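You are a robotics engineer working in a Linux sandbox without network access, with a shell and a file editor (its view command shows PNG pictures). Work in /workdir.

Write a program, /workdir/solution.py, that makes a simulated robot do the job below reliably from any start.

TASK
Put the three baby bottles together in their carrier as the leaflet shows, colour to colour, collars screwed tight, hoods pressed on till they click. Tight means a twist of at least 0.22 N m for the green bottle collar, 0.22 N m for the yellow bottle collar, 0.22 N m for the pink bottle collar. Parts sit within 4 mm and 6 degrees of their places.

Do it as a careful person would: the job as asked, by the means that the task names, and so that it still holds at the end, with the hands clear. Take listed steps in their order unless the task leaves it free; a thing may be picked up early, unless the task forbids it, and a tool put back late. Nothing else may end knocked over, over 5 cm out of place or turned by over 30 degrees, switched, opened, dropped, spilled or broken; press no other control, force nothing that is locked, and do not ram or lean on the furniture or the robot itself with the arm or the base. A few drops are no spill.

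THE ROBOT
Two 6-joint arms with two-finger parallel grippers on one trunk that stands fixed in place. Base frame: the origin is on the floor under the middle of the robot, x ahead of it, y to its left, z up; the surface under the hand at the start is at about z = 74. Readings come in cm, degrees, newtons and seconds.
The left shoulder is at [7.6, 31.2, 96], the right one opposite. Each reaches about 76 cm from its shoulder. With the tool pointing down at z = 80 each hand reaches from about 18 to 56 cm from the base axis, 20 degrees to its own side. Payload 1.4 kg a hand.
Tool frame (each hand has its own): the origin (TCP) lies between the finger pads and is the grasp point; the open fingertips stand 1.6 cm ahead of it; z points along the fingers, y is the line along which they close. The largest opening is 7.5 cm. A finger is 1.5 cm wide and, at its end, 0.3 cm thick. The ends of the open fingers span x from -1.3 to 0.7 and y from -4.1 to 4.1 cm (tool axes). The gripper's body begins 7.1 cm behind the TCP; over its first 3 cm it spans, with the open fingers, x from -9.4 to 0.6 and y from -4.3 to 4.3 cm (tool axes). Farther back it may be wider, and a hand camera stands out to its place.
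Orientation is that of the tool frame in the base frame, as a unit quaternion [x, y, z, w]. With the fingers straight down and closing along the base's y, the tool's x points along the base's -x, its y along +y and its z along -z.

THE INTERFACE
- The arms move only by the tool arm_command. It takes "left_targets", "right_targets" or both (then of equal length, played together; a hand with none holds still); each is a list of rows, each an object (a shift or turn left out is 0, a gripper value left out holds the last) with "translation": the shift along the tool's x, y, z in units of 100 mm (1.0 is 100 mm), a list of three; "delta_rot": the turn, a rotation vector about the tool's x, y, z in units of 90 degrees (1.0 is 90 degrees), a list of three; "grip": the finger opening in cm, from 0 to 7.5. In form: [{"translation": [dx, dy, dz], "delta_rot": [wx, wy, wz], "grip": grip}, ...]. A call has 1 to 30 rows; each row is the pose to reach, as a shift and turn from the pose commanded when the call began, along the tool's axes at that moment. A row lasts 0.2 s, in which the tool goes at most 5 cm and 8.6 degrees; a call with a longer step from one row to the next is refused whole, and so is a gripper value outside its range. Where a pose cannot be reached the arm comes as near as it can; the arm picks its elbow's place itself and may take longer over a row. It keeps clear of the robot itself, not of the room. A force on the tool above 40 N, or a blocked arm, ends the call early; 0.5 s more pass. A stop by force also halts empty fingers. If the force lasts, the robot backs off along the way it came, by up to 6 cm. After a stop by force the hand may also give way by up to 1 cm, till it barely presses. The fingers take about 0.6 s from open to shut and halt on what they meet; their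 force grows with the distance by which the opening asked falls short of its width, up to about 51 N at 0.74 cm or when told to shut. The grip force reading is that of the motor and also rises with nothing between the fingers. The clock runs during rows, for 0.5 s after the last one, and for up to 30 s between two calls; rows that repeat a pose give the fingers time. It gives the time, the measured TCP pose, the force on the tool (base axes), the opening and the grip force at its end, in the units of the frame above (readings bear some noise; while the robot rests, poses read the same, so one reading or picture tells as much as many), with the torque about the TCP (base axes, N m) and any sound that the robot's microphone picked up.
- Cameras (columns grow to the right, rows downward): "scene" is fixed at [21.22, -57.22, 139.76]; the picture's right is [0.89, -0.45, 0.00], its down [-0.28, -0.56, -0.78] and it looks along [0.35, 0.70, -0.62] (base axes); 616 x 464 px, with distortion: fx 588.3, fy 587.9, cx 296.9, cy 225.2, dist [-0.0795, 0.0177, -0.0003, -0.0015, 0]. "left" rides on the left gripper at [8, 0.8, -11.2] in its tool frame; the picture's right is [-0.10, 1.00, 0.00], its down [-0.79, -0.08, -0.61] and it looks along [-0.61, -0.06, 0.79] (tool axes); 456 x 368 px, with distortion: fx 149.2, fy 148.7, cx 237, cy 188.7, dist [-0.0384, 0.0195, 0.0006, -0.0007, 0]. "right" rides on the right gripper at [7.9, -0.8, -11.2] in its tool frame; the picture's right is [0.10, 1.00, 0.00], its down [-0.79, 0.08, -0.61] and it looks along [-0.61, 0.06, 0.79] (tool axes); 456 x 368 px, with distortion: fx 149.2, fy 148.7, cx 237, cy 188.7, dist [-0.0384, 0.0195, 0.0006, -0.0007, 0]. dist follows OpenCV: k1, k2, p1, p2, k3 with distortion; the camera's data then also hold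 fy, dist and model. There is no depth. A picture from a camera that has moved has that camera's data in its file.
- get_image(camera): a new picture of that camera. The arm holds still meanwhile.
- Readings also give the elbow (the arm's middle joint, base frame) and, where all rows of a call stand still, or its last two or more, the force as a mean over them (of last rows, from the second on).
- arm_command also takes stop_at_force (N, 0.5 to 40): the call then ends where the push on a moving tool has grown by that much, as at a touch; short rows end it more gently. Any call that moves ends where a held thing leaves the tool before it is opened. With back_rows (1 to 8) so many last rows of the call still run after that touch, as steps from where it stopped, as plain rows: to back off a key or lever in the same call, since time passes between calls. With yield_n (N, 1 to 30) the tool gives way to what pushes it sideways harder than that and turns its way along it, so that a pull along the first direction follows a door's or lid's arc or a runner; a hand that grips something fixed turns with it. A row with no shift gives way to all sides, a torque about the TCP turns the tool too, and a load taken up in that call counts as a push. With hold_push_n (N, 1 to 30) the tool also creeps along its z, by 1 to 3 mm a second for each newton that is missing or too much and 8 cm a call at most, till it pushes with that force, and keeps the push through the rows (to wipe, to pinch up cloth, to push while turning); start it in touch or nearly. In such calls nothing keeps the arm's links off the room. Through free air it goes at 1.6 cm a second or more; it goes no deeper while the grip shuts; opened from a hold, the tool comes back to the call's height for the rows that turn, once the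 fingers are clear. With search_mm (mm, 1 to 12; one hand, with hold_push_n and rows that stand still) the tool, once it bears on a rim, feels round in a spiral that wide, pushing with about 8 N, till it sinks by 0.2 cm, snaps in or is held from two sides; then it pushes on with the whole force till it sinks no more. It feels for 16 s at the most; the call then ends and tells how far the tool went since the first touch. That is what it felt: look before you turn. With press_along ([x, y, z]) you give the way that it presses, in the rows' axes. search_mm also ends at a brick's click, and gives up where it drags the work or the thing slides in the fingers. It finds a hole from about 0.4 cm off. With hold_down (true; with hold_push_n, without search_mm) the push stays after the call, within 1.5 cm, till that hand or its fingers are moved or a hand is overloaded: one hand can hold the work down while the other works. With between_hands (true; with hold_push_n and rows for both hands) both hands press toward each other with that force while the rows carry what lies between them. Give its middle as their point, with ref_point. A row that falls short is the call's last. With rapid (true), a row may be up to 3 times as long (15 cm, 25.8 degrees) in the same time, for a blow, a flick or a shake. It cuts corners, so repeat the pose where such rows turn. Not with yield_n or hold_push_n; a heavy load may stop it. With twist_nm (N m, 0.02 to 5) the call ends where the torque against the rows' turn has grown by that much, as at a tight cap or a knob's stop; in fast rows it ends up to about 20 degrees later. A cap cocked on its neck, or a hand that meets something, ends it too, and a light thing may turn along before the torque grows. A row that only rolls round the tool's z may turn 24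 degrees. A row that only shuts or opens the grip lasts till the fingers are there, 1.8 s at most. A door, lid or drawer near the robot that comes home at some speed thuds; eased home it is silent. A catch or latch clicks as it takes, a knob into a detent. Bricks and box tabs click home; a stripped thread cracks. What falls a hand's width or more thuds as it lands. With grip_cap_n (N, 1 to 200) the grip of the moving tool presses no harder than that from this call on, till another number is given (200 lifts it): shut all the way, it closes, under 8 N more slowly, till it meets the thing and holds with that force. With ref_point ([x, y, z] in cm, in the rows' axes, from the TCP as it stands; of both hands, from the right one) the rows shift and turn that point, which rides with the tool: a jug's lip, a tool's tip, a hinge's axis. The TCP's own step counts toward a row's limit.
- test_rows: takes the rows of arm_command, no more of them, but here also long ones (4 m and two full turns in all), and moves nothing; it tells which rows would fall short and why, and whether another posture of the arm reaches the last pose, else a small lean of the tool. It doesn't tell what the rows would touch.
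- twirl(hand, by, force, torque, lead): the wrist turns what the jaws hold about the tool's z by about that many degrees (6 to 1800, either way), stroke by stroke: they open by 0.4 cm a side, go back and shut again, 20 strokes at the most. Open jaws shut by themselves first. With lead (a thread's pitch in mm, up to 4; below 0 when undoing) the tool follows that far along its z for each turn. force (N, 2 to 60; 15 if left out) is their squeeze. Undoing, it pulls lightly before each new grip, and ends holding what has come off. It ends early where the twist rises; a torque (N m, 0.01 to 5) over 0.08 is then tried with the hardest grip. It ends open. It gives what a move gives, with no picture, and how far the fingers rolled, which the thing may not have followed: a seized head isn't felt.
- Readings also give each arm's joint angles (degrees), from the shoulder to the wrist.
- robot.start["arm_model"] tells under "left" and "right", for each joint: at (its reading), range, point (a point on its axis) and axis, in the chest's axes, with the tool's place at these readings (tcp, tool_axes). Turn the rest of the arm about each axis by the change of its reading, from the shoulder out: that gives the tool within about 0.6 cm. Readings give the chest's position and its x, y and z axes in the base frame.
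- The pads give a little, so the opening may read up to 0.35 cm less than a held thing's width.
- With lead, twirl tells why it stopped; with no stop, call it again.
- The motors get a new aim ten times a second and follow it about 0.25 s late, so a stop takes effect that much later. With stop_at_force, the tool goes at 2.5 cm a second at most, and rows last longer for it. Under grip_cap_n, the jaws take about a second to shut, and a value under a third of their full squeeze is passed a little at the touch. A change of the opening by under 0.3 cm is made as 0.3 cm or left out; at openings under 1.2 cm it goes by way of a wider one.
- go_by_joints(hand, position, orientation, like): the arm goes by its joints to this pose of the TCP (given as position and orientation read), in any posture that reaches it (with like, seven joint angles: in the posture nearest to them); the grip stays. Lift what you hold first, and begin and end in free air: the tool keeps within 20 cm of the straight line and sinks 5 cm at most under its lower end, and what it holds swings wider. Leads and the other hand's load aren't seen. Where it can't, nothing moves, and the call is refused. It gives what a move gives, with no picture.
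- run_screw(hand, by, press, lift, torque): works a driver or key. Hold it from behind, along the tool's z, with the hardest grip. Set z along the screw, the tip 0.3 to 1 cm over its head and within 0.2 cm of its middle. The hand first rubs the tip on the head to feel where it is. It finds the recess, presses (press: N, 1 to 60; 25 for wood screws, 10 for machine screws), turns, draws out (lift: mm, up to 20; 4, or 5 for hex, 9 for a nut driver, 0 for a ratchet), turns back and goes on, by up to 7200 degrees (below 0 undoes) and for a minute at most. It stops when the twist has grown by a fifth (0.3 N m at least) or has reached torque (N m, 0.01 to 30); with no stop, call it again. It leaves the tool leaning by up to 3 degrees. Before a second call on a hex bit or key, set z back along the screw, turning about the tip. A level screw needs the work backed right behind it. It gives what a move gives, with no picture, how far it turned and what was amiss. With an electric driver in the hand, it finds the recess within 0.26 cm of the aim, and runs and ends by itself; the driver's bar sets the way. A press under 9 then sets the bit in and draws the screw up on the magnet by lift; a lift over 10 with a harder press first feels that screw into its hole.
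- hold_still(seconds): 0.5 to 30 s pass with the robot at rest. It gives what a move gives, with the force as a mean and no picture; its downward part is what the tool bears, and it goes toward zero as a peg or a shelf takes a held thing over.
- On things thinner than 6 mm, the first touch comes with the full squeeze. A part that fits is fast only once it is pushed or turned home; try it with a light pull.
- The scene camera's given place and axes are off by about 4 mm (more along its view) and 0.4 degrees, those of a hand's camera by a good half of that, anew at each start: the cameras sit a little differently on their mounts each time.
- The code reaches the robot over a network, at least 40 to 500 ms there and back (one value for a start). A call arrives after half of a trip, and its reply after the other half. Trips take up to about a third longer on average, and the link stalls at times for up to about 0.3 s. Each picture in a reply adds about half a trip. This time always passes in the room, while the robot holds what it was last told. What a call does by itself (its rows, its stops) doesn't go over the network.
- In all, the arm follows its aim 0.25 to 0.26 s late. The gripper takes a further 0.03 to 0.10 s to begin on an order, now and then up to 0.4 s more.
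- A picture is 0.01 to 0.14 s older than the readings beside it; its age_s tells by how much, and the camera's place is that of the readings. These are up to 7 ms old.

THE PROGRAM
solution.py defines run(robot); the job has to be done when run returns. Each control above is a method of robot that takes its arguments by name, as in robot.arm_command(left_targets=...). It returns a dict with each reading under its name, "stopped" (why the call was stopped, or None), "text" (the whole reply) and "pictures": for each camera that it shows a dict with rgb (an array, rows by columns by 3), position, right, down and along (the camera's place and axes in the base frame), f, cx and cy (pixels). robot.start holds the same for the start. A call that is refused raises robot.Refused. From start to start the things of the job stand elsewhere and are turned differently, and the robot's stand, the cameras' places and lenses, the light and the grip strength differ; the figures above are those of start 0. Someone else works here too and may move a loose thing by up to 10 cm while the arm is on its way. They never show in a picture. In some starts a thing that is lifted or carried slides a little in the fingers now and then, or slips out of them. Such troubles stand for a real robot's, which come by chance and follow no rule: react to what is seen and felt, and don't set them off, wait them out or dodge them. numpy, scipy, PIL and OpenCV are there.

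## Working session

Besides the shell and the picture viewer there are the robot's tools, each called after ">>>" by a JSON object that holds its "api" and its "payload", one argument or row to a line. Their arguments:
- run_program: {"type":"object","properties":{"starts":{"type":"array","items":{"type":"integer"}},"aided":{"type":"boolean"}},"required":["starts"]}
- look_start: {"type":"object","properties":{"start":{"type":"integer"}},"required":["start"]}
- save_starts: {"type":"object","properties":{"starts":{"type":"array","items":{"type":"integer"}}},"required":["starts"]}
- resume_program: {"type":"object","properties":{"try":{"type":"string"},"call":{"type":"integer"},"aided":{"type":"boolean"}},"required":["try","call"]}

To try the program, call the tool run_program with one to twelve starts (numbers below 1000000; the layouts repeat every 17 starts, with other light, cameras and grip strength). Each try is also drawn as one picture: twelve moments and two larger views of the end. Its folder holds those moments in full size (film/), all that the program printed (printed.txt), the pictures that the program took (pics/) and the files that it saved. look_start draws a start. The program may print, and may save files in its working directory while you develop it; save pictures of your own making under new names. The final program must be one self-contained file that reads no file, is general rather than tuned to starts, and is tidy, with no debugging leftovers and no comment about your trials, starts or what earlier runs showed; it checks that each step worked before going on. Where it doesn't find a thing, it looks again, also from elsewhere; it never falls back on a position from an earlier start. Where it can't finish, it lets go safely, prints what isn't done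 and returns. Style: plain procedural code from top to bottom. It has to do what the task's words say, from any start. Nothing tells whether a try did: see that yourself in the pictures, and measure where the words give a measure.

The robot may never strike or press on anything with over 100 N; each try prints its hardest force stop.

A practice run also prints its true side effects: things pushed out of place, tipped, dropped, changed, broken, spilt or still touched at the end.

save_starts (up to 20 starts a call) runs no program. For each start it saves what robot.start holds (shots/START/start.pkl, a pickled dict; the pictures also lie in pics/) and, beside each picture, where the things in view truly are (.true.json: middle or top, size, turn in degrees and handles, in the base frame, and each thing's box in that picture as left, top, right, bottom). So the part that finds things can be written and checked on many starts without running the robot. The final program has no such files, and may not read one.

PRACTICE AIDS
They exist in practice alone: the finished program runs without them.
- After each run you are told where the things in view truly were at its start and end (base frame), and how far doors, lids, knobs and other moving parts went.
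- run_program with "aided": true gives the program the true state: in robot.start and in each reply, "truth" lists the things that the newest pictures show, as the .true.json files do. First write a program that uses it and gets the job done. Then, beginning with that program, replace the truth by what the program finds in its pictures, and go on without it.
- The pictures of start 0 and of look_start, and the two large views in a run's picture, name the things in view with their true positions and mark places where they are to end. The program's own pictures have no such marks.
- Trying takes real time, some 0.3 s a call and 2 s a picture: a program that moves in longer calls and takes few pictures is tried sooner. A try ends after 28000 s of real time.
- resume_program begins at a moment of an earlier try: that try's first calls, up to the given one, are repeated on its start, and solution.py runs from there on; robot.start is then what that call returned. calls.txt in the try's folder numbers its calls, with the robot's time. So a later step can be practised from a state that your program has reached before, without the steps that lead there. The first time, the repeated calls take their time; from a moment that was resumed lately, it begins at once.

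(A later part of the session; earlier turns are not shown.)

```bash
cd /workdir && cat src/g_plan.py
```

```text
# ---------------------------------------------------------------- choosing grips

# How each kind is gripped: the height on it, its width there, the force and how far to lift it out.
GRIP = {'bottle': Record(height=10.4, width=3.5, force=15, lift=5),
        'vent': Record(height=8.85, width=3.45, force=12, lift=6),
        'teat': Record(height=1.75, width=2.2, force=3, lift=5),
        'collar': Record(height=1.25, width=4.6, force=15, lift=5),
        'hood': Record(height=1.5, width=4.45, force=15, lift=5.5)}
# How each kind is seated: its foot's height over the bottle's; then, over that seat, the heights at which
# it is lined up first and last, those it is lowered through, and the one that it has to get below;
# how closely it is lined up, and by how much it may seem to lean once it is let go.
SEAT = {'bottle': Record(height=0, hover=6.5, last=3.7, steps=(2.9, 2.3, 1.7, .4, -.15), home=1, tolerance=.08, tilt=5),
        'vent': Record(height=2.7, hover=10.5, last=9.2, steps=(8.3, 7.5, 5, 2.6, 1.1), home=1.8, tolerance=.2),
        'teat': Record(height=11.3, hover=3.5, last=1.1, steps=(.5, -.05), home=.7, tolerance=.06, tilt=5),
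        'collar': Record(height=10.6, hover=7, last=2.4, steps=(1.6, 1, .4, -.2), home=.5, tolerance=.08, tilt=7),
        'hood': Record(height=12.3, hover=5.5, last=1.6, steps=(.9, .3, -.25), home=.5, tolerance=.08, tilt=9)}
ROOM_TO_TAKE, ROOM_TO_LEAVE = 2.0, 1.6      # by how much the fingers open wider than a part
YAW_STEP = 15
# How far the fingers may lean against a part's axis when it stands and when it lies.
LEANS, WIDE_LEANS = range(-30, 51, 5), range(-90, 91, 5)


def name(part):
    return f'the {part.colour} {part.kind}'


def usual_hold(height, lean):
    """Foot and axis, in the tool frame, of a part that is gripped at this height and lean."""
    axis = tool_frame(0, lean)[2]
    return PAD - (height + .25 * min(1, abs(lean) / 30)) * axis, axis


def actual_hold(job, part):
    foot, axes = own_pose(job, part)
    return foot, axes[:, 2]


def standing_hold(kind, hold):
    """The hold by which to stand a part on the table. Where the hand can't lean as far as that
    would take, a squat part is put on its edge, from where it tips onto its foot."""
    foot, axis = hold
    lean = np.degrees(np.arctan2(-axis[0], -axis[2]))
    tilt = np.clip(lean - np.clip(lean, -35, 42), -35, 35) * (kind not in ('bottle', 'vent'))
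    upward = turn([0, -tilt, 0]) @ axis
    return foot - PROFILE[kind][1, 0] * np.sin(np.radians(abs(tilt))) * upward, upward


def pose_for(hold, foot, axes, yaw):
    """The tool pose that has a part, held so, at this foot and these axes."""
    frame = axes @ turn(yaw * UP) @ frame_about(hold[1]).T
    return foot - frame @ hold[0], frame


def seat_pose(job, kind, target, above=0):
    """Where a part's foot and axes belong on its ring or bottle."""
    foot, axes = part_pose(job, target)
    return foot + (SEAT[kind].height + POCKET_FLOOR * (target.kind == 'ring') + above) * axes[:, 2], axes


def cheapest(options):
    return min(options, key=lambda option: option.cost, default=None)


def lean_cost(lean):
    return ((lean - 8) / 31) ** 2


def stances(job, hand, hold, foot, axes, opening, cylinders, rise, aslant=False):
    """All yaws about a part at which the hand can be there and `rise` above, each with a cost.
    With `aslant`, the hand may also come in along its fingers."""
    points, found = hand_points(job, opening), {}
    for yaw in range(0, 360, YAW_STEP):
        position, frame = pose_for(hold, foot, axes, yaw)
        lean = np.degrees(np.arctan2(-frame[2, 0], -frame[2, 2]))
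        if not -45 < lean < 58 or abs(frame[2, 1]) > (.7 if is_upright(axes) else .2):
            continue
        if joint_slack(inverse(hand, position, frame)) < -4:
            continue
        for way in [UP, -frame[:, 2]][:1 + aslant]:
            joints = [joints_for(job, hand, position + height * way, frame) for height in (0, rise / 3, rise)]
            slack, own = min(map(joint_slack, joints)), min(own_clearance(hand, q) for q in joints)
            if slack < 3 or own < .6:
                continue
            gap = min(clearance(job, arm_points(job, hand, q, points), cylinders) for q in joints)
            cost = (abs(joints[0][5]) / 120 + abs(joints[0][4] - 90) / 50 + lean_cost(lean) + .5 * (way is not UP)
                    + 1.5 * ramp(slack, 12, 3) ** 2 + 2 * ramp(own, 2.5, .6) ** 2 + 3 * ramp(gap, 1.8, .2) ** 2)
            if gap > .2 and (yaw not in found or cost < found[yaw].cost):
                found[yaw] = Record(hand=hand, hold=hold, yaw=yaw, way=way, cost=cost)
    return found


def grips(job, part, foot, axes, cylinders, rise, styles=None, aslant=False, standing=False):
    """The best stance about a part at this pose for each style of grip (hand and lean) that has one."""
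    grip, found = GRIP[part.kind], {}
    for hand, lean in styles or [(hand, lean) for hand in SIDE for lean in (LEANS if is_upright(axes) else WIDE_LEANS)]:
        hold = usual_hold(grip.height, lean)
        hold = standing_hold(part.kind, hold) if standing else hold
        stance = cheapest(stances(job, hand, hold, foot, axes, grip.width + ROOM_TO_TAKE, cylinders, rise, aslant).values())
        if stance:
            found[hand, lean] = stance
    return found


def ways_to_take(job, part, cylinders, styles=None):
    foot, axes = part_pose(job, part)
    return grips(job, part, foot, axes, cylinders, GRIP[part.kind].lift, styles, part.kind != 'vent' or not is_upright(axes))


def finished_bottles(job):
    """Upright cylinders round the bottles as they will stand in the end."""
    return np.array([(*part_pose(job, target)[0][:2], radius, TABLE + top)
                     for target in job.targets.values() for radius, top in ((2.7, 9.5), (2.3, 15), (1, 16.5))])


def will_be_blocked(job, part):
    """Whether a part would be hard to get at once the bottles stand in the carrier."""
    gone = [other for other in job.parts if other.kind in STEPS[:STEPS.index(part.kind) + 1]]
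    cylinders = np.vstack([obstacles(job, gone), finished_bottles(job)])
    return not any(way.cost < 4 for lean in sorted(LEANS, key=lean_cost) for hand in SIDE
                   for way in ways_to_take(job, part, cylinders, [(hand, lean)]).values())


def free_spots(job, part, radius):
    """Bare places of this radius amid the parts, the roomiest and most central first."""
    spots = np.stack(np.meshgrid(np.arange(26, 60, 2), np.arange(-24, 34, 2)), -1).reshape(-1, 2)
    spots = spots[(spots @ job.spread[:, :2].T + job.spread[:, 2]).max(1) < 0]
    cylinders = obstacles(job, [part])
    room = (np.linalg.norm(spots[:, None] - cylinders[:, :2], axis=-1) - cylinders[:, 2]).min(1)
    room = np.minimum(room, job.room[tuple((spots - ROOM_CORNER[:2]).astype(int).T)][:, 0])
    chosen = []
    for index in np.argsort(np.linalg.norm(spots - [38, 0], axis=1) / 6 - np.minimum(room, 7)):
        if room[index] > radius and all(np.linalg.norm(spots[index] - spot[:2]) > 5 for spot in chosen):
            chosen.append(np.r_[spots[index], TABLE])
    return chosen[:10]


def resting_poses(job, part, lying):
    """Feet and axes with which a part can be put down: upright, and if asked also on its side."""
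    poses = [(spot, EYE) for spot in ([job.sockets[part]] if part.kind == 'vent' else free_spots(job, part, 3.6))]
    half = SOLID[part.kind][-1, 1] / 2
    for spot in free_spots(job, part, half + 2)[:3 * lying]:
        for axes in (lying_axes(part.kind, yaw) for yaw in range(0, 360, 45)):
            poses.append((np.r_[spot[:2] - half * axes[:2, 2], TABLE + LYING[part.kind][0]], axes))
    return poses


def plan_grip(job, part, aside=False):
    """The best grip on a part. Where that can't seat it, or it is only to be moved aside,
    the plan also tells where to put it down again."""
    def best(ways, few):
        return sorted(ways, key=lambda style: ways[style].cost)[:6 if few else None]

    around, lift, upright = obstacles(job, [part, part.over]), GRIP[part.kind].lift, is_upright(part_pose(job, part)[1])
    takes = ways_to_take(job, part, around)
    for (hand, lean), stance in takes.items():  # what has failed is not tried again at once
        stance.cost += 1.5 * sum(hand == tried[0] and abs(lean - tried[1]) < 8 for tried in part.styles_tried)
    puts = grips(job, part, *seat_pose(job, part.kind, part.target), obstacles(job, [part, part.target]), SEAT[part.kind].hover)
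    plans = [Record(cost=takes[style].cost + puts[style].cost, style=style, stance=takes[style], detour=[])
             for style in takes if style in puts and not aside]
    if takes and puts and not any(plan.cost < 5 for plan in plans):
        later = around if part.kind == 'bottle' else np.vstack([around, finished_bottles(job)])
        for foot, axes in resting_poses(job, part, not upright):
            standing = is_upright(axes)
            there = grips(job, part, foot, axes, around, lift, best(takes, upright), standing=standing)
            back = there and grips(job, part, foot, axes, later, lift, best(puts, True) if standing else None)
            if back:
                first = min(there, key=lambda style: takes[style].cost + there[style].cost)
                onward = min(back[style].cost + (puts[style].cost if style in puts else 9 + lean_cost(style[1])) for style in back)
                plans.append(Record(cost=takes[first].cost + there[first].cost + onward + 3 + 3 * part.relays,
                                    style=first, stance=takes[first], detour=[(foot, axes)]))
    if not plans:
        raise RuntimeError(f'no hand can take {name(part)} to its place')
    return cheapest(plans)


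def plan_stroke(job, bottle):
    """The stance at which to grip a collar for screwing, with the angle it can be turned from there."""
    foot, axes = seat_pose(job, 'collar', bottle)
    grip, cylinders, strokes = GRIP['collar'], obstacles(job, [bottle]), []
    for hand in SIDE:
        for lean in LEANS:
            found = stances(job, hand, usual_hold(grip.height, lean), foot, axes, grip.width + ROOM_TO_LEAVE, cylinders, 4)
            for yaw, first in found.items():
                costs = [first.cost]
                while len(costs) < 9 and (yaw - YAW_STEP * len(costs)) % 360 in found:
                    costs.append(found[(yaw - YAW_STEP * len(costs)) % 360].cost)
                    span = YAW_STEP * (len(costs) - 1)
                    strokes.append(Record(**{**vars(first), 'span': span, 'cost': max(costs) + lean_cost(lean) + 300 / span}))
    if not strokes:
        raise RuntimeError(f'no hand can turn the {bottle.colour} collar')
    return cheapest(strokes)


def plan_press(job, bottle):
    """The stance at which the shut fingers touch the top of a hood."""
    foot, axes = seat_pose(job, 'hood', bottle)
    cylinders, options = obstacles(job, [bottle]), []
    for hand in SIDE:
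        for lean in LEANS:
            for option in stances(job, hand, usual_hold(PROFILE['hood'][-1, 1] + .8, lean), foot, axes, 0, cylinders, 3).values():
                option.cost += 3 * lean_cost(lean)
                options.append(option)
    if not options:
        raise RuntimeError(f'no hand can press the {bottle.colour} hood')
    return cheapest(options)
```

```bash
cd /workdir && cat src/h_task.py
```

```text
# ---------------------------------------------------------------- what handling does to the estimate

def take_hold(job, part, hand):
    """Take in that the fingers have shut on a part and centred it between them."""
    height = GRIP[part.kind].height
    hand_over(job, part, hand)
    shake(job, part, [.04, .3, .04, 2, 1])
    if part.kind == 'teat':
        job.mean[part.slots[5]] = .11
        loosen(job, part.slots[5:], [.05])
    foot, axes = own_pose(job, part)
    rows = np.zeros((2, len(job.mean)))
    rows[0, part.slots[[1, 3]]], rows[1, part.slots[3]] = (1, -np.radians(height)), -1
    pin(job, rows, [-(foot + height * axes[:, 2])[1], -np.degrees(axes[1, 2])], [.03, .7])
    part.over, part.play = None, SLIDING * [1, 1, 1, 1, 2.5 if part.kind == 'vent' else 1]


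def leave_on_seat(job, part):
    """Take in that a part has been let go over its seat."""
    foot, axes = seat_pose(job, part.kind, part.target)
    restate(job, part, None, foot, axes[:, 2], part_twists(job, part.target))
    shake(job, part, SEATED / 2)
    part.over, part.play, part.seen, part.doubted = part.target, SEATED, False, False


def merge(job, part):
    """From now on a seated part counts as one with its bottle; the bottle stands level in its ring."""
    target = part.target
    if part.kind == 'bottle':
        part.rest, part.play, part.over = TABLE + POCKET_FLOOR, STANDING, None
        (foot, axes), twists = part_pose(job, part), part_twists(job, part)
        rows = np.vstack([twists[2] + np.cross(twists[3:].T, foot)[:, 2], np.degrees(twists[3:5])])
        pin(job, rows, np.r_[part.rest - foot[2], np.degrees(np.cross(axes[:, 2], UP)[:2])], UNEVEN[2:5])
        part.pieces['ring'] = part.colour, -POCKET_FLOOR
        job.targets[part.colour] = part
    else:
        target.pieces[part.kind] = part.colour, SEAT[part.kind].height
    job.parts.remove(target if part.kind == 'bottle' else part)


def sits_right(job, part):
    """Whether a part has been seen on its seat, straight and all the way down."""
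    if not part.over or not part.seen or part.doubted:
        return False
    (foot, axes), (own_foot, own_axes) = seat_pose(job, part.kind, part.over), part_pose(job, part)
    miss, tilt = own_foot - foot, angle_between(own_axes[:, 2], axes[:, 2])
    if part.kind == 'vent':  # only its top shows, and once that is down the neck centres it
        miss += GRIP['vent'].height * (own_axes[:, 2] - axes[:, 2])
        return np.hypot(*miss[:2]) < .9 and miss[2] < .7
    return np.hypot(*miss[:2]) < .4 and miss[2] < .5 and tilt < SEAT[part.kind].tilt


# ---------------------------------------------------------------- handling parts

# Shifts (along the hand and across it) that are tried in turn when a part catches on its way in.
FEELS = [(0, 0), (.2, 0), (-.2, 0), (0, .2), (0, -.2), (.35, 0), (-.35, 0)]
COLLAR_TRAVEL, COLLAR_TURN = .5, 600        # how far a collar sinks, and about how far it turns
SCREW_PUSH, TIGHT_TWIST = 16, .3


def confirm(job, hand, part, place):
    """Look, and make sure that the part is still about at this place."""
    look(job, hand)
    if misfits(part, .22):
        doubt(job, part)
    if part.doubted:
        raise RuntimeError(f'{name(part)} is not to be seen where it was')
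    if np.linalg.norm(part_pose(job, part)[0] - place) > 1.5:
        raise RuntimeError(f'{name(part)} has moved')


def confirm_held(job, part):
    if job.arms[part.hand].opening < .5:
        raise RuntimeError(f'{name(part)} is not in the fingers')


def pick(job, part, plan):
    """Take a part and lift it out, unless it turns out to sit right already."""
    stance, grip, place = plan.stance, GRIP[part.kind], part_pose(job, part)[0]
    hand = stance.hand

    def pose(height):
        position, frame = pose_for(stance.hold, *part_pose(job, part), stance.yaw)
        return position + height * stance.way, frame

    travel(job, hand, *pose(grip.lift), opening=grip.width + ROOM_TO_TAKE)
    confirm(job, hand, part, place)
    if sits_right(job, part):
        return
    if not fits(part, 0):
        doubt(job, part)
        raise RuntimeError(f'{name(part)} does not show')
    settle(job, hand, *pose(grip.lift), .6)
    for height in (.6 * grip.lift, .5):
        nudge(job, hand, *pose(height), stop_at_force=20)
    confirm(job, hand, part, place)
    settle(job, hand, *pose(0), .13)
    set_fingers(job, hand, 0, grip.force)
    if abs(job.arms[hand].opening - grip.width) > .7:
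        doubt(job, part)
        raise RuntimeError(f'the fingers missed {name(part)}')
    foot, axes = part_pose(job, part)
    if part.kind == 'vent' and is_upright(axes) and not part.over:
        job.sockets[part] = foot
    take_hold(job, part, hand)
    part.detour, job.snapped = plan.detour, False
    withdraw(job, hand, (grip.lift - 1) * stance.way)
    shake(job, part, part.play / 5)
    look(job, hand)
    look(job, 'scene')
    confirm_held(job, part)


def let_go(job, hand, width):
    """Open the fingers, rise clear and look at how the part has come to rest."""
    set_fingers(job, hand, width + ROOM_TO_LEAVE)
    withdraw(job, hand, 3.5 * UP)
    look(job, hand)


def set_down(job, part):
    """Put the held part down at the first of its resting poses that the hand can get to."""
    hand, grip = part.hand, GRIP[part.kind]
    lying = abs(actual_hold(job, part)[1][2]) < .65

    def hold():
        return standing_hold(part.kind, actual_hold(job, part)) if is_upright(axes) else actual_hold(job, part)

    poses, stance = part.detour + resting_poses(job, part, lying), None
    while poses and not stance:
        foot, axes = poses.pop(0)
        stance = cheapest(stances(job, hand, hold(), foot, axes, grip.width + ROOM_TO_LEAVE, obstacles(job), 3).values())
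    if not stance:
        raise RuntimeError(f'there is no room to put {name(part)} down')
    clear = 5.2 if part.kind == 'vent' and is_upright(axes) else 1
    travel(job, hand, *pose_for(hold(), foot + (clear + 2) * UP, axes, stance.yaw))
    look(job, hand)
    confirm_held(job, part)
    settle(job, hand, *pose_for(hold(), foot + (clear + .5) * UP, axes, stance.yaw), .2, hold()[0])
    if lower(job, hand, *pose_for(hold(), foot, axes, stance.yaw), np.arange(clear, -.3, -.6)) > 1:
        part.detour = poses
        raise RuntimeError(f'{name(part)} meets something on the way down')
    relax(job, hand)
    put_at(job, part, foot, axes, .5)
    part.relays, part.detour, part.styles_tried = part.relays + 1, [], []
    let_go(job, hand, grip.width)


def insert(job, part):
    """Line the held part up over its seat by sight, lower it, feeling about if it catches, and let it go."""
    hand, target, seat, width = part.hand, part.target, SEAT[part.kind], GRIP[part.kind].width
    place = part_pose(job, target)[0]
    stance = cheapest(stances(job, hand, actual_hold(job, part), *seat_pose(job, part.kind, target),
                              width + ROOM_TO_LEAVE, obstacles(job, [target]), seat.hover).values())
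    if not stance:
        part.detour = resting_poses(job, part, False)
        raise RuntimeError(f'{name(part)} can not be seated as it is held')

    def pose(above, shift=(0, 0)):
        position, frame = pose_for(actual_hold(job, part), *seat_pose(job, part.kind, target, above), stance.yaw)
        return position + np.cross(frame[:, 1], UP) * shift[0] + frame[:, 1] * shift[1], frame

    travel(job, hand, *pose(seat.hover))
    confirm(job, hand, target, place)
    confirm_held(job, part)
    settle(job, hand, *pose(seat.hover), .35, actual_hold(job, part)[0])
    look(job, 'scene')
    nudge(job, hand, *pose(seat.last + .3), stop_at_force=20)
    for shift in FEELS:
        confirm(job, hand, target, place)
        confirm_held(job, part)
        settle(job, hand, *pose(seat.last, shift), seat.tolerance, actual_hold(job, part)[0])
        reached = lower(job, hand, *pose(0, shift), seat.steps)
        shake_carrier(job, .06)
        if reached < seat.home:
            break
        shake(job, part, part.play / 3)
        nudge(job, hand, *pose(seat.last))
    else:
        part.detour = resting_poses(job, part, False)
        raise RuntimeError(f'{name(part)} catches on the way in')
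    if part.kind == 'collar':
        press(job, hand, [tool_pose(job, hand)], 12)
    relax(job, hand)
    leave_on_seat(job, part)
    let_go(job, hand, width)
    look(job, 'scene')
    if not sits_right(job, part):
        raise RuntimeError(f'{name(part)} does not sit right')


def screw(job, bottle):
    """Turn a collar in strokes till it is tight, pressing so that the bottle can't spin."""
    stroke, place = plan_stroke(job, bottle), part_pose(job, bottle)[0]
    hand, arm, width = stroke.hand, job.arms[stroke.hand], GRIP['collar'].width

    def pose(angle, above=0):
        foot, axes = part_pose(job, bottle)
        return pose_for(stroke.hold, foot + (bottle.pieces['collar'][1] + above) * axes[:, 2], axes, stroke.yaw - angle)

    def sweep(start, end):
        return [pose(angle) for angle in np.linspace(start, end, 2 + int(abs(end - start) / 7.6))[1:]]

    travel(job, hand, *pose(0, 4), opening=width + ROOM_TO_LEAVE)
    confirm(job, hand, bottle, place)
    settle(job, hand, *pose(0, 4), .4)
    for above in (2, .3):
        nudge(job, hand, *pose(0, above), stop_at_force=20)
    while not bottle.tight:
        if bottle.turned > 3 * COLLAR_TURN:
            raise RuntimeError(f'the {bottle.colour} collar does not get tight')
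        confirm(job, hand, bottle, place)
        settle(job, hand, *pose(0), .12)
        set_fingers(job, hand, 0, 40)
        if abs(arm.opening - width) > .5:
            raise RuntimeError(f'the fingers missed the {bottle.colour} collar')
        angle, lead, push = 0, arm.lead, SCREW_PUSH + 6 * ramp(bottle.turned, 700, 900)
        press(job, hand, [pose(0)], push)
        while angle < stroke.span and not bottle.tight:
            step = min(stroke.span - angle, 30 if bottle.turned < .9 * COLLAR_TURN else 15)
            press(job, hand, sweep(angle, angle + step), push, stride=4)
            angle, bottle.turned = angle + step, bottle.turned + step
            bottle.twists.append(arm.torque[2])
            bottle.tight = bottle.turned > .75 * COLLAR_TURN and arm.torque[2] - np.median(bottle.twists[:12]) > TIGHT_TWIST
        bottle.pieces['collar'] = bottle.colour, SEAT['collar'].height - COLLAR_TRAVEL * min(1, bottle.turned / COLLAR_TURN)
        shake_carrier(job, .06)
        relax(job, hand)
        set_fingers(job, hand, width + ROOM_TO_LEAVE)
        if not bottle.tight:
            command(job, hand, [joints_for(job, hand, *back) + lead for back in sweep(angle, 0)], stride=4)
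    withdraw(job, hand, 3 * UP)
    return True


def press_hood(job, bottle):
    """Press on the top of a hood with the shut fingers till it clicks."""
    if job.snapped:
        return True
    stance, place = plan_press(job, bottle), part_pose(job, bottle)[0]
    hand = stance.hand

    def pose(above):
        return pose_for(stance.hold, *seat_pose(job, 'hood', bottle, above), stance.yaw)

    travel(job, hand, *pose(3))
    confirm(job, hand, bottle, place)
    set_fingers(job, hand, 0, 20)
    settle(job, hand, *pose(1), .15)
    lower(job, hand, *pose(0), (.3, -.2, -.7, -1.2))
    for force in range(12, 40, 5):
        if not job.snapped:
            press(job, hand, [pose(0)], force, rest=2)
    shake_carrier(job, .06)
    relax(job, hand)
    withdraw(job, hand, 2 * UP)
    if not job.snapped:
        raise RuntimeError(f'the {bottle.colour} hood did not click')
    return True


# ---------------------------------------------------------------- after trouble

def note_slip(job, part):
    """Take in that a part has left the fingers: it has fallen on its seat or has to be sought."""
    foot = part_pose(job, part)[0]
    if np.hypot(*(foot - part_pose(job, part.target)[0])[:2]) < 1.5:
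        leave_on_seat(job, part)
    else:
        put_at(job, part, np.r_[foot[:2], part.rest], EYE)
        doubt(job, part)
    part.detour = []


def back_out(job, hand):
    """Let go of what is not being carried, and rise straight up till the hand and its load are clear."""
    arm, load = job.arms[hand], held_by(job, hand)
    if load:
        set_fingers(job, hand, 0, GRIP[load.kind].force)
        shake(job, load, load.play / 2)
        if arm.opening < .5:
            note_slip(job, load)
    else:
        set_fingers(job, hand, arm.asked or arm.opening + ROOM_TO_LEAVE)
    position, frame = tool_pose(job, hand)
    points, cylinders = hand_points(job, arm.opening, held_by(job, hand)), obstacles(job)
    for rise in range(13):
        q = joints_for(job, hand, position + rise * UP, frame)
        if joint_slack(q) < 4 or clearance(job, arm_points(job, hand, q, points), cylinders) > 1.2:
            break
    if rise:
        withdraw(job, hand, (rise - 1) * UP)


def recover(job):
    """Get the hand clear, seek what is in doubt and put down what is not to be carried on."""
    if job.upset and job.working:
        back_out(job, job.working)
    job.upset = None
    if any(part.doubted for part in job.parts):
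        survey(job)
    for part in job.parts:
        if part.doubted and part.over:  # it is nowhere on the table, so it may be on its seat still
            leave_on_seat(job, part)
        if part.hand and part.detour:
            set_down(job, part)


def attempt(job, action, *arguments):
    """Try an action once. Returns whether it has done what it is for."""
    try:
        recover(job)
        return action(job, *arguments)
    except RuntimeError as trouble:
        print('Trouble:', trouble)
        job.upset = trouble
        return False


def insist(job, action, *arguments):
    """Try an action till it works; after some tries the last trouble is raised."""
    if not any(attempt(job, action, *arguments) for _ in range(5)):
        raise job.upset


# ---------------------------------------------------------------- the job

MOST_TRIES = 12


def new_job(robot):
    job = Record(robot=robot, reply=robot.start, mean=np.zeros(0), cov=np.zeros((0, 0)), arms={}, cameras={},
                 parts=[], targets={}, sockets={}, room=np.full(ROOM_SIZE, 99.), spread=None,
                 surveys=0, working=None, snapped=False, upset=None)
    job.cameras['scene'] = add_unknowns(job, SCENE_CAMERA_SPREAD)
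    for hand in SIDE:
        job.cameras[hand] = add_unknowns(job, HAND_CAMERA_SPREAD)
        job.arms[hand] = Record(slots=add_unknowns(job, ARM_SPREAD), q=np.zeros(6), lead=np.zeros(6), asked=OPEN)
    for kind in ('ring',) + STEPS:
        for colour in {'vent': ['blue'] * 3, 'teat': ['white'] * 3}.get(kind, COLOURS):
            job.parts.append(Record(kind=kind, colour=colour, pieces={kind: (colour, 0)}, slots=add_unknowns(job, UNEVEN),
                                    rest=TABLE + STAND_FLOOR * (kind == 'vent'), known=False, doubted=False, seen=False,
                                    shown=0, fit=0, hand=None, over=None, target=None, detour=[], relays=0, tries=0, styles_tried=[],
                                    turned=0, twists=[], tight=False))
    read(job, robot.start)
    for arm in job.arms.values():
        arm.aim = arm.q.copy()
    return job


def find_everything(job):
    """Survey the table, and note what else stands on it."""
    map_room(job, survey(job))
    for part in job.parts:
        if part.doubted:
            raise RuntimeError(f'{name(part)} is not to be found')
    feet = {part: part_pose(job, part)[0] for part in job.parts}
    job.spread = ConvexHull([foot[:2] for foot in feet.values()]).equations
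    job.sockets = {part: foot for part, foot in feet.items() if part.kind == 'vent'}
    job.targets = {ring.colour: ring for ring in sorted(feet, key=lambda part: -feet[part][0]) if ring.kind == 'ring'}
    return True


def plan_and_pick(job, part, aside=False):
    for needed in (part, part.target):
        if needed.doubted:
            raise RuntimeError(f'{name(needed)} is not to be found')
    plan = plan_grip(job, part, aside)
    part.styles_tried.append(plan.style)
    pick(job, part, plan)


def move_aside(job, part):
    plan_and_pick(job, part, aside=True)
    set_down(job, part)


def bring_on(job, part):
    """Bring a part one leg nearer to its seat. Returns whether it sits there."""
    if not part.hand and not sits_right(job, part):
        plan_and_pick(job, part)
    if part.hand:
        (set_down if part.detour else insert)(job, part)
    return sits_right(job, part)


def clear_the_way(job):
    """Move the parts aside that the bottles in the carrier would shield."""
    for part in job.parts:
        if part.kind in STEPS[2:] and not part.relays and will_be_blocked(job, part):
            part.target = job.targets.get(part.colour, next(iter(job.targets.values())))
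            attempt(job, move_aside, part)


def next_part(job, kind):
    """The part of this kind to go on with, given its target; None once all are seated.
    The far bottle is served first, and a part that keeps failing waits for the others."""
    open_targets = [target for target in job.targets.values() if kind not in target.pieces]
    parts = [part for part in job.parts if part.kind == kind and part not in job.targets.values()]
    for part in parts:
        taken = [other.over for other in parts if other is not part]
        part.target = part.over or next(target for target in open_targets if target not in taken
                                        and (target.colour == part.colour or part.colour not in COLOURS))
    return min(parts, default=None, key=lambda part: (
        not part.hand, not part.over, part.tries // 3, open_targets.index(part.target), part_pose(job, part)[0][0]))


def carry_out(job, kind):
    """Do one step of the leaflet on all three bottles."""
    finish = {'collar': screw, 'hood': press_hood}.get(kind)
    while part := next_part(job, kind):
        if kind == 'bottle' and not part.tries:
            clear_the_way(job)
        part.tries += 1
        if part.tries > MOST_TRIES:
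            raise RuntimeError(f'{name(part)} does not get onto its seat')
        if attempt(job, bring_on, part):
            merge(job, part)
            if finish:
                insist(job, finish, part.target)


def stand_back(job):
    """Put down whatever is held, and take the hands away."""
    for part in job.parts:
        if part.hand:
            set_down(job, part)
    for hand in SIDE:
        park(job, hand)
    return True


def run(robot):
    job, left = new_job(robot), list(STEPS)
    try:
        insist(job, find_everything)
        for kind in STEPS:
            carry_out(job, kind)
            left.remove(kind)
        print('All three bottles are put together.')
    except RuntimeError as trouble:
        print(f'Not done: the {"s, ".join(left)}s ({trouble}).')
    if not any(attempt(job, stand_back) for _ in range(3)):
        print('The hands could not be taken away.')
```

```bash
cd /workdir && cat dev/wrap.py dev/sub.py dev/ana.py dev/vv.py
```

```text
"""development wrapper: logs every call, and traces the program's functions"""
import sys,time,pickle,copy,traceback,os; sys.path.insert(0,'/workdir/dev')
import numpy as np, prog
from prog import Record
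import vis1
np.set_printoptions(precision=2,suppress=True,linewidth=220)
LOG=[]; ST=Record(job=None,truth=[],n=0,ctx=[],pic=None)
OUT=open('trace.txt','w')
def say(*a):
    print(ST.n,*a,file=OUT); OUT.flush()
class Proxy:
    def __init__(s,r): s.r=r; s.start=r.start; s.Refused=r.Refused
    def __getattr__(s,name):
        def f(**k):
            rep=getattr(s.r,name)(**k); ST.n+=1
            if rep.get('truth') is not None and name=='get_image': ST.truth=rep['truth']
            e={a:b for a,b in rep.items() if a!='pictures'}; e['call']=(name,k,ST.n); e['ctx']=list(ST.ctx)
            if ST.job is not None: e['aim']={h:a.aim.copy() for h,a in ST.job.arms.items()}
            e['pictures']={c:{a:b for a,b in p.items() if a!='rgb'} for c,p in rep['pictures'].items()}
            LOG.append(e)
            if rep.get('heard'): say('HEARD',rep['heard'])
            if name=='arm_command':
                h='left' if 'left_targets' in k else 'right'
                if rep['stopped'] or 'reach' in rep['text']: say('TEXT',[x for x in rep['text'].split('\n') if not x.startswith(('time_s','left_','right_','chest'))])
            return rep
        return f
def snap(job):
    r=job.robot; job.robot=None; room=job.room; job.room=None
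    try: return pickle.dumps(job)
    finally: job.robot=r; job.room=room
def tobj(kind,col,foot):
    T=[t for t in ST.truth if t['name'].split()[-1].replace('tube','vent')==kind and (kind in('vent','teat') or t['name'].startswith(col))]
    if kind=='ring':
        T=[o for o in vis1.truth_objs(ST.truth) if o['kind']=='ring' and o['col']==col]
        return (T[0]['base'],0) if T else None
    if not T: return None
    t=min(T,key=lambda t:np.linalg.norm(np.array(t['centre'])-foot)); return np.array(t['centre']),t['tilt']
HALF={'ring':0,'bottle':5.6,'vent':4.5,'teat':2.075,'collar':1.3,'hood':2.0}
def centre(job,p):
    f,a=prog.part_pose(job,p); return f+HALF[p.kind]*a[:,2],prog.angle_between(a[:,2],prog.UP)
def hook(name,pre=None,post=None,ctx=True):
    f=getattr(prog,name)
    def g(job,*a,**k):
        ST.job=job
        if pre: pre(job,*a,**k)
        if ctx: ST.ctx.append(name)
        try: r=f(job,*a,**k)
        except RuntimeError as e:
            if name in('bring_on','screw','press_hood','recover','move_aside','find_everything','stand_back'): say('TROUBLE',e)
            raise
        finally:
            if ctx: ST.ctx.pop()
        if post: post(r,job,*a,**k)
        return r
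    setattr(prog,name,g)
ST.focus=[]
def pre_look(job,cam): LOG.append({'snap':snap(job),'cam':cam,'n':ST.n+1})
def post_look(pic,job,cam):
    LOG.append({'after':snap(job),'cam':cam,'n':ST.n,'pose':(pic.eye,pic.axes),'focus':[int(p.slots[0]) for p in ST.focus]})
    out=[];E=[]
    for p in ST.focus:
        if not p.known: continue
        c,tl=centre(job,p); t=tobj(p.kind,p.colour,c)
        out.append(f'{p.kind}{"*" if p.hand else ""} {p.shown}/{p.fit:.2f} tilt {tl:.1f}'+(f'/{t[1]} e{c-t[0]}' if t else '')); E.append(c-t[0] if t else None)
    if len(E)==2 and all(e is not None for e in E): out.append(f'REL {E[0]-E[1]}')
    if len(ST.focus)==2 and 'insert' in ST.ctx and ST.focus[0].kind in prog.SEAT: out.append(f'off {prog.part_pose(job,ST.focus[0])[0]-prog.seat_pose(job,ST.focus[0].kind,ST.focus[1])[0]}')
    st=[f'{p.kind[0]}{p.colour[0]}:{p.shown}/{p.fit:.1f}' for p in job.parts if prog.misfits(p,.42)]
    say('  look',cam,' | '.join(out),*(['stray']+st if st else []))
def focus(*p): ST.focus=list(p)
def lean_of(hold): return round(float(np.degrees(np.arctan2(-hold[1][0],-hold[1][2]))))
def pose_str(f,a): return f'{f}'+('' if prog.is_upright(a) else f' lying {np.degrees(np.arctan2(a[1,2],a[0,2])):.0f}')
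DROP={}
def drop_hook(job,part):
    """forced drop: carry the part to a free spot and open the fingers there"""
    todo=DROP.get(part.kind)
    if not todo: return
    height,tilt=todo.pop(0); hand=part.hand
    if height is None: return
    hold=prog.actual_hold(job,part); hold=(hold[0],prog.turn([0,tilt,0])@hold[1])
    for spot in prog.free_spots(job,part,3):
        st=prog.cheapest(prog.stances(job,hand,hold,spot+height*prog.UP,prog.EYE,7.5,prog.obstacles(job),3).values())
        if st: break
    say('FORCED DROP',part.kind,spot,height,tilt)
    prog.travel(job,hand,*prog.pose_for(hold,spot+height*prog.UP,prog.EYE,st.yaw)); prog.set_fingers(job,hand,7.5); job.robot.hold_still(seconds=2)
    raise RuntimeError('forced drop')
def install():
    hook('look',pre_look,post_look,False)
    def pre_bring(j,p): say('FIT',p.colour,p.kind,'->',p.target.colour,'try',p.tries,'t',j.reply['time_s'],'cpu',round(time.process_time()))
    hook('bring_on',pre_bring)
    hook('plan_grip',None,lambda r,j,p,*a:say(' plan',r.stance.hand,'lean',lean_of(r.stance.hold),'yaw',r.stance.yaw,'way',r.stance.way,'cost',round(r.cost,1),'at',pose_str(*prog.part_pose(j,p)),'detour',[pose_str(*d) for d in r.detour]))
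    hook('pick',lambda j,p,s:focus(p),lambda r,j,p,s:(say(' picked',j.arms[s.stance.hand].opening),p.hand and drop_hook(j,p)))
    hook('insert',lambda j,p:(focus(p,p.target),say(' insert')))
    hook('set_down',lambda j,p:(focus(p),say(' set_down')))
    hook('screw',lambda j,b:(focus(b),say('SCREW',b.colour)),lambda r,j,b:say(' TIGHT at',b.turned,np.array(b.twists[-5:]),'base',np.median(b.twists[:12])))
    hook('plan_stroke',None,lambda r,j,b:say(' stroke',r.hand,'lean',lean_of(r.hold),'yaw',r.yaw,'span',r.span,'cost',round(r.cost,1)))
    hook('press_hood',lambda j,b:(focus(b),say('PRESS',b.colour)))
    hook('next_part',lambda j,kind:(say('STEP',kind),LOG.append({'step':snap(j),'n':ST.n,'what':kind})),None,False)
    hook('move_aside',lambda j,p:say('ASIDE',p.colour,p.kind)); hook('recover'); hook('travel'); hook('let_go'); hook('find_everything'); hook('stand_back')
    hook('back_out',lambda j,h:say(' back_out',h)); hook('note_slip',lambda j,p:say(' SLIP',p.kind,prog.part_pose(j,p)[0]))
    hook('doubt',lambda j,p:say(' DOUBT',p.colour,p.kind),None,False)
    def pre_survey(j): focus(); ST.sought=[p for p in j.parts if p.doubted or not p.known]
    def post_survey(r,j):
        for p in ST.sought:
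            c,tl=centre(j,p) if p.known else (np.zeros(3),0); t=tobj(p.kind,p.colour,c)
            if len(ST.sought)<10 or p.doubted: say('  sought',p.colour,p.kind,'LOST' if p.doubted else pose_str(*prog.part_pose(j,p)),'centre',c,'true',t)
        say('SURVEY',[(p.kind[0]+p.colour[0],round(float(getattr(p,'score',0)),2)) for p in ST.sought])
    hook('survey',pre_survey,post_survey)
    hook('settle'); hook('lower',None,lambda r,j,h,*a:say('  lower reached',round(r,2),'F',j.arms[h].force))
    def post_cmd(r,job,h,*a,**k):
        LOG[-1]['tool']=prog.tool_pose(job,h); LOG[-1]['q']=job.arms[h].q.copy(); LOG[-1]['hand']=h
        if ST.ctx[-1:] in(['screw'],['press_hood']): say('   F',job.arms[h].force,'T',job.arms[h].torque,'op',job.arms[h].opening,'p',prog.tool_pose(job,h)[0])
    hook('command',None,post_cmd,False)
def finish():
    say('END cpu',round(time.process_time())); LOG.append({'room':ST.job.room}); pickle.dump(LOG,open('log.pkl','wb'))
def run(robot):
    install()
    try: prog.run(Proxy(robot))
    except Exception: say(traceback.format_exc()); print(traceback.format_exc()[-900:])
    finally: finish()

def resume(robot,run_dir,n,last=None):
    import glob
    install(); L=pickle.load(open(sorted(glob.glob(f'/workdir/runs/{run_dir}*'))[0]+'/log.pkl','rb'))
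    l=[l for l in L if 'step' in l and l['n']==n][-1]; job=pickle.loads(l['step']); job.room=L[-1]['room']; job.robot=Proxy(robot); ST.n=n; ST.job=job
    try:
        for k in prog.STEPS[prog.STEPS.index(l['what']):prog.STEPS.index(last)+1 if last else None]: prog.carry_out(job,k)
        prog.attempt(job,prog.stand_back); print('all done')
    except Exception: say(traceback.format_exc()); print(traceback.format_exc()[-900:])
    finally: finish()
def sub(f,a,b,n=1):
    f='/workdir/src/'+f if '/' not in f else f
    s=open(f).read(); assert s.count(a)>=1,('missing',f,a); assert n==0 or s.count(a)==n,('count',s.count(a),a); open(f,'w').write(s.replace(a,b))
import sys,pickle,glob,os; sys.path.insert(0,'/workdir/dev')
from prog import *
import prog, vis0, vis1
np.set_printoptions(precision=2,suppress=True,linewidth=220)
def load(run):
    d=sorted(glob.glob(f'/workdir/runs/{run}*'))[0]; L=pickle.load(open(d+'/log.pkl','rb'))
    for a,b in zip(L,L[1:]):
        if 'call' in a and 'tool' in b and 'op' in b: a.update({k:b[k] for k in('tool','q','hand')})
    return Record(dir=d,L=L,calls={l['call'][2]:l for l in L if 'call' in l},snap={l['n']:l for l in L if 'snap' in l},after={l['n']:l for l in L if 'after' in l},room=L[-1].get('room'),
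                  files=sorted(glob.glob(d+'/pics/*.png')))
def reply(R,n):
    l=dict(R.calls[n]); cam=l['call'][1]['camera']
    order=[k for k in sorted(R.calls) if R.calls[k]['call'][0]=='get_image']
    fs=[f for f in R.files if not os.path.basename(f).startswith('000_')]; f=fs[order.index(n)]; assert cam in f,(f,cam)
    l['pictures']={cam:dict(l['pictures'][cam],rgb=cv2.imread(f)[...,::-1].copy())}; return l
def job_at(R,n,which='snap'):
    job=pickle.loads((R.snap if which=='snap' else R.after)[n][which]); job.room=R.room; l=reply(R,n); job.robot=Record(get_image=lambda camera:l); return job,l
def crop(pic,S,centre,half,s,dots=True):
    u,v=project(pic,np.array(centre)); u0,v0=int(u)-half,int(v)-half
    M=np.array([[s,0,-(u0-.5)*s-.5],[0,s,-(v0-.5)*s-.5]],float)
    im=cv2.warpAffine(pic.image.astype(np.uint8),M,(int(2*half*s),)*2,flags=cv2.INTER_CUBIC)
    if dots:
      for x in S:
        for p,c,o in zip(project(pic,x.points),x.clarity,x.offset):
            q=M@np.r_[p,1]; cv2.circle(im,(int(round(q[0])),int(round(q[1]))),1,(255,255,255) if c>.5 and abs(o)<.5 else (0,0,255) if c<=.5 else (255,0,0) if o>0 else (0,255,255),-1)
    return im
def sightings(job,pic,reach=3):
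    pic.eye,pic.axes,ct=camera_pose(job,pic); parts=[p for p in job.parts if p.known]; P=pieces_of(job,parts)
    return [s for s in (measure_piece(job,pic,P,p,part_twists(job,p.part)-ct,reach) for p in P if p.kind!='ring' or len(p.part.pieces)==1) if s]
def view(run,ns,size=480,cols=4,half=None,dz=0,out='view/a.png',dots=True):
    R=load(run); ims=[]
    for n in ns:
        job,l=job_at(R,n,'after'); pic=take_picture(job,l['call'][1]['camera']); S=sightings(job,pic)
        c=tool_pose(job,job.working or 'left')[0]+[0,0,dz]; h=half or 60
        im=crop(pic,S,c,h,size/2/h,dots); cv2.putText(im,str(n),(5,20),0,.7,(255,255,255),2); ims.append(im)
    vis0.sheet(ims,cols,out)
if __name__=='__main__':
    a=sys.argv; view(a[1],[int(x) for x in a[4:]],half=int(a[2]),dz=float(a[3]))
import sys; sys.path.insert(0,'/workdir/dev')
from ana import *
# RUN:n ... crops round the tool, with outline dots and the held part's colour map
half=int(sys.argv[1]); dz=float(sys.argv[2]); ims=[]; Rs={}
for a in sys.argv[3:]:
    run,n=a.split(':'); n=int(n); R=Rs.setdefault(run,None) or load(run); Rs[run]=R
    job,l=job_at(R,n,'after'); pic=take_picture(job,l['call'][1]['camera']); S=sightings(job,pic)
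    h=job.working or 'left'; p,F=tool_pose(job,h); c=p+F@PAD+[0,0,dz]
    im=crop(pic,S,c,half,400/2/half); cv2.putText(im,a[4:],(5,20),0,.6,(255,255,255),2); ims.append(im)
vis0.sheet(ims,3,'view/a.png')
```

```bash
cd /workdir && ls runs | tail -12; cat dev/vf.py dev/fits.py; grep -n "vent" runs/036*1/trace.txt | head -60
```

```text
031_start7
032_start7
033_start7
034_start7
035_start13
035_start4
035_start7
035_start9
036_start0
036_start1
036_start13
036_start4
import sys; sys.path.insert(0,'/workdir/dev')
from ana import *
ims=[]; Rs={}
for a in sys.argv[1:]:
    run,n=a.split(':'); n=int(n); R=Rs.get(run) or load(run); Rs[run]=R
    job,l=job_at(R,n,'after'); pic=take_picture(job,l['call'][1]['camera']); S=sightings(job,pic); s=2.8
    im=cv2.resize(pic.image[:230].astype(np.uint8),None,fx=s,fy=s,interpolation=cv2.INTER_CUBIC)
    for x in S:
        for p,c,o in zip(project(pic,x.points),x.clarity,x.offset):
            q=(p+.5)*s-.5; cv2.circle(im,(int(round(q[0])),int(round(q[1]))),1,(255,255,255) if c>.5 and abs(o)<.5 else (0,0,255) if c<=.5 else (255,0,0) if o>0 else (0,255,255),-1)
        print(n,x.piece.kind,x.piece.colour,len(x.offset),'clar %.2f off %.2f'%(x.clarity.mean(),np.average(x.offset,weights=x.clarity+1e-6)),'scale %.1f'%x.scale.mean())
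    print('shift',job.mean[pic.slots]); ims.append(im)
vis0.sheet(ims,1,'view/a.png')
import sys,re,glob,collections,numpy as np
D=collections.defaultdict(list)
for pat in sys.argv[1:]:
  for f in sorted(glob.glob(f'/workdir/runs/{pat}/trace.txt')):
    for line in open(f):
        m=re.match(r'(\d+)\s+look (\w+) (.*)',line)
        if not m: continue
        for k,h,n,fit,e in re.findall(r'(\w+)(\*?) (\d+)/([\d.]+) tilt [\d.]+/\d+ e\[([^\]]*)\]',m[3]):
            D[k+h,'scene' if m[2]=='scene' else 'hand'].append((int(n),float(fit),f.split('/')[-2]+':'+m[1]))
for k,v in sorted(D.items()):
    s=[x for x in v if x[0]>=10]; low=sorted(s,key=lambda x:x[1])[:4]
    print(k,len(v),'unshown',len(v)-len(s),'median %.2f'%np.median([x[1] for x in s] or [0]),' '.join(f'{x[2]}={x[1]}' for x in low if x[1]<.6))
59:121 STEP vent
60:121 FIT blue vent -> pink try 1 t 209.3 cpu 34
62:123   look left vent 42/0.91 tilt 0.0/0 e[-0.02  0.46  0.02]
63:126   look left vent 50/0.94 tilt 0.0/0 e[-0.03  0.47  0.02]
64:131   look left vent* 24/1.00 tilt 1.7/5 e[0.28 0.42 0.01]
65:132   look scene vent* 0/0.00 tilt 1.7/5 e[0.18 0.43 0.02]
68:135   look left vent* 40/0.93 tilt 1.4/3 e[ 0.33  0.42 -0.01] | bottle 18/0.89 tilt 0.1/0 e[0.27 0.48 0.02] | REL [ 0.06 -0.06 -0.03] | off [-0.11  0.12 10.87]
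69:136   look scene vent* 0/0.00 tilt 1.4/3 e[ 0.32  0.42 -0.  ] | bottle 14/1.00 tilt 0.1/0 e[0.27 0.48 0.02] | REL [ 0.06 -0.06 -0.03] | off [-0.12  0.12 10.87]
70:138   look left vent* 40/0.31 tilt 6.0/47 e[ 3.16 -2.74 -1.52] | bottle 22/0.73 tilt 0.1/8 e[ 0.58  0.3  -0.27] | REL [ 2.58 -3.04 -1.25] | off [ 3.64 -4.33  5.38] stray vb:40/0.3
72:150   look left vent 30/0.63 tilt 5.6/73 e[ 4.07 -2.62 -3.68] | bottle 26/0.78 tilt 0.1/0 e[0.23 0.47 0.03] | REL [ 3.84 -3.09 -3.71] | off [ 1.02 -1.09  0.71]
73:151   look scene vent 0/0.00 tilt 5.5/73 e[ 4.07 -2.61 -3.68] | bottle 12/0.86 tilt 0.1/0 e[0.23 0.48 0.03] | REL [ 3.84 -3.09 -3.71] | off [ 1.02 -1.1   0.71]
74:151 TROUBLE the blue vent does not sit right
75:151 STEP vent
77:152 FIT blue vent -> pink try 2 t 262.3 cpu 37
79:155   look right vent 28/0.54 tilt 9.7/73 e[ 2.96 -1.73 -3.6 ]
80:159   look right vent 36/0.33 tilt 9.5/73 e[ 2.79 -2.07 -3.1 ] stray vb:36/0.3
81:159  DOUBT blue vent
82:159 TROUBLE the blue vent is not to be seen where it was
83:159 STEP vent
94:183   sought blue vent [39.86 30.34 74.8 ] centre [39.86 30.34 79.3 ] true (array([39.8, 29.8, 79.3]), 0)
96:183 FIT blue vent -> pink try 3 t 325.7 cpu 51
98:186   look left vent 36/0.94 tilt 0.0/0 e[0.05 0.53 0.01]
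99:189   look left vent 52/0.98 tilt 0.0/0 e[ 0.05  0.53 -0.  ]
100:194   look left vent* 39/0.97 tilt 1.8/4 e[ 0.2   0.59 -0.  ]
101:195   look scene vent* 0/0.00 tilt 1.8/4 e[ 0.19  0.59 -0.  ]
104:198   look left vent* 43/0.86 tilt 2.1/6 e[ 0.44  0.22 -0.06] | bottle 16/0.75 tilt 0.1/0 e[0.26 0.47 0.02] | REL [ 0.18 -0.25 -0.08] | off [-0.02  0.28 10.93]
105:200   look scene vent* 0/0.00 tilt 0.4/14 e[ 0.87 -0.5  -0.2 ] | bottle 14/0.85 tilt 0.1/0 e[0.26 0.48 0.02] | REL [ 0.6  -0.98 -0.21] | off [ 0.08  0.04 10.39]
106:202   look left vent* 40/0.32 tilt 1.6/47 e[ 2.81 -1.81 -2.01] | bottle 26/0.35 tilt 0.1/2 e[ 0.32  0.53 -0.08] | REL [ 2.49 -2.34 -1.93] | off [1.21 0.13 3.57] stray bp:26/0.3 vb:40/0.3
109:202 STEP vent
123:225   sought blue vent LOST centre [39.82 30.35 79.29] true (array([46.3, 29.8, 79.3]), 0)
125:225 FIT blue vent -> pink try 4 t 410.1 cpu 68
127:228   look left vent* 40/0.62 tilt 0.9/37 e[ 1.34 -0.64 -0.34] | bottle 22/0.67 tilt 0.0/0 e[0.22 0.49 0.  ] | REL [ 1.12 -1.13 -0.34] | off [-0.38  0.43 10.66]
128:230   look scene vent* 0/0.00 tilt 0.4/36 e[ 1.44 -0.51 -0.34] | bottle 14/0.79 tilt 0.0/0 e[0.22 0.5  0.  ] | REL [ 1.22 -1.   -0.34] | off [ 0.04  0.12 10.56]
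129:232   look left vent* 45/0.20 tilt 4.4/82 e[ 3.05 -1.05 -0.29] | bottle 36/0.56 tilt 0.0/2 e[ 0.05  0.58 -0.09] | REL [ 3.01 -1.64 -0.2 ] | off [ 1.28 -1.15  4.41] stray vb:45/0.2
131:238 STEP vent
143:262   sought blue vent LOST centre [39.82 30.37 79.29] true (array([46.3, 29.8, 79.3]), 0)
145:262 FIT blue vent -> pink try 5 t 491.2 cpu 83
147:265   look left vent* 46/0.55 tilt 0.5/146 e[ 1.82 -0.68 -6.25] | bottle 16/0.69 tilt 0.1/7 e[ 0.13  0.7  -0.19] | REL [ 1.7  -1.38 -6.07] | off [-0.29 -0.11 10.23]
148:270   look scene vent* 6/0.00 tilt 0.9/147 e[ 1.72 -0.61 -6.32] | bottle 14/0.76 tilt 0.1/7 e[ 0.13  0.7  -0.19] | REL [ 1.59 -1.32 -6.13] | off [-0.27  0.23 10.27]
149:272   look left vent* 44/0.43 tilt 0.8/70 e[ 2.52 -0.88  0.39] | bottle 24/0.65 tilt 0.1/0 e[0.1  0.54 0.02] | REL [ 2.42 -1.42  0.37] | off [0.14 0.03 4.57]
151:281   look left vent* 40/0.40 tilt 5.4/75 e[ 1.76 -0.52 -1.3 ] | bottle 28/0.80 tilt 0.1/0 e[0.07 0.47 0.02] | REL [ 1.69 -0.99 -1.32] | off [-0.79  0.5   3.  ] stray vb:40/0.4
153:290   look left vent* 40/0.51 tilt 4.9/76 e[ 1.58 -0.4  -1.33] | bottle 30/0.77 tilt 0.1/1 e[0.21 0.52 0.02] | REL [ 1.37 -0.92 -1.35] | off [-0.85  0.71  3.07]
155:295   look left vent* 45/0.31 tilt 0.6/82 e[ 1.44 -0.28 -0.73] | bottle 32/0.44 tilt 0.1/7 e[-0.01  0.61 -0.18] | REL [ 1.45 -0.89 -0.54] | off [0.04 0.16 4.06] stray vb:45/0.3
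157:301 STEP vent
161:304 STEP vent
172:327   sought blue vent [35.37 -2.36 74.45] lying 135 centre [32.26  0.8  75.15] true (array([32. ,  0.5, 75.1]), 81)
174:327 FIT blue vent -> pink try 7 t 615.7 cpu 98
176:330   look left vent* 9/0.00 tilt 0.5/75 e[ 2.28 -0.3   6.23] | bottle 20/0.70 tilt 0.1/0 e[0.23 0.44 0.02] | REL [ 2.05 -0.74  6.21] | off [-0.24  0.21 10.51]
177:330 TROUBLE the blue vent is not in the fingers
178:330 STEP vent
180:331  SLIP vent [42.88 -3.66 87.92]
181:331 FIT blue vent -> pink try 8 t 636.1 cpu 98
183:334   look right vent 26/0.46 tilt 5.7/75 e[ 3.03 -0.72 -4.12]
184:338   look right vent 33/0.27 tilt 4.1/75 e[ 2.73 -0.82 -3.54] stray vb:33/0.3
185:338  DOUBT blue vent
186:338 TROUBLE the blue vent is not to be seen where it was
187:338 STEP vent
198:362   sought blue vent [35.38 -2.34 74.47] lying 135 centre [32.25  0.82 75.17] true (array([32. ,  0.5, 75.1]), 81)
200:362 FIT blue vent -> pink try 9 t 698.7 cpu 114
202:366   look left vent 84/0.94 tilt 81.0/81 e[0.25 0.32 0.07]
```

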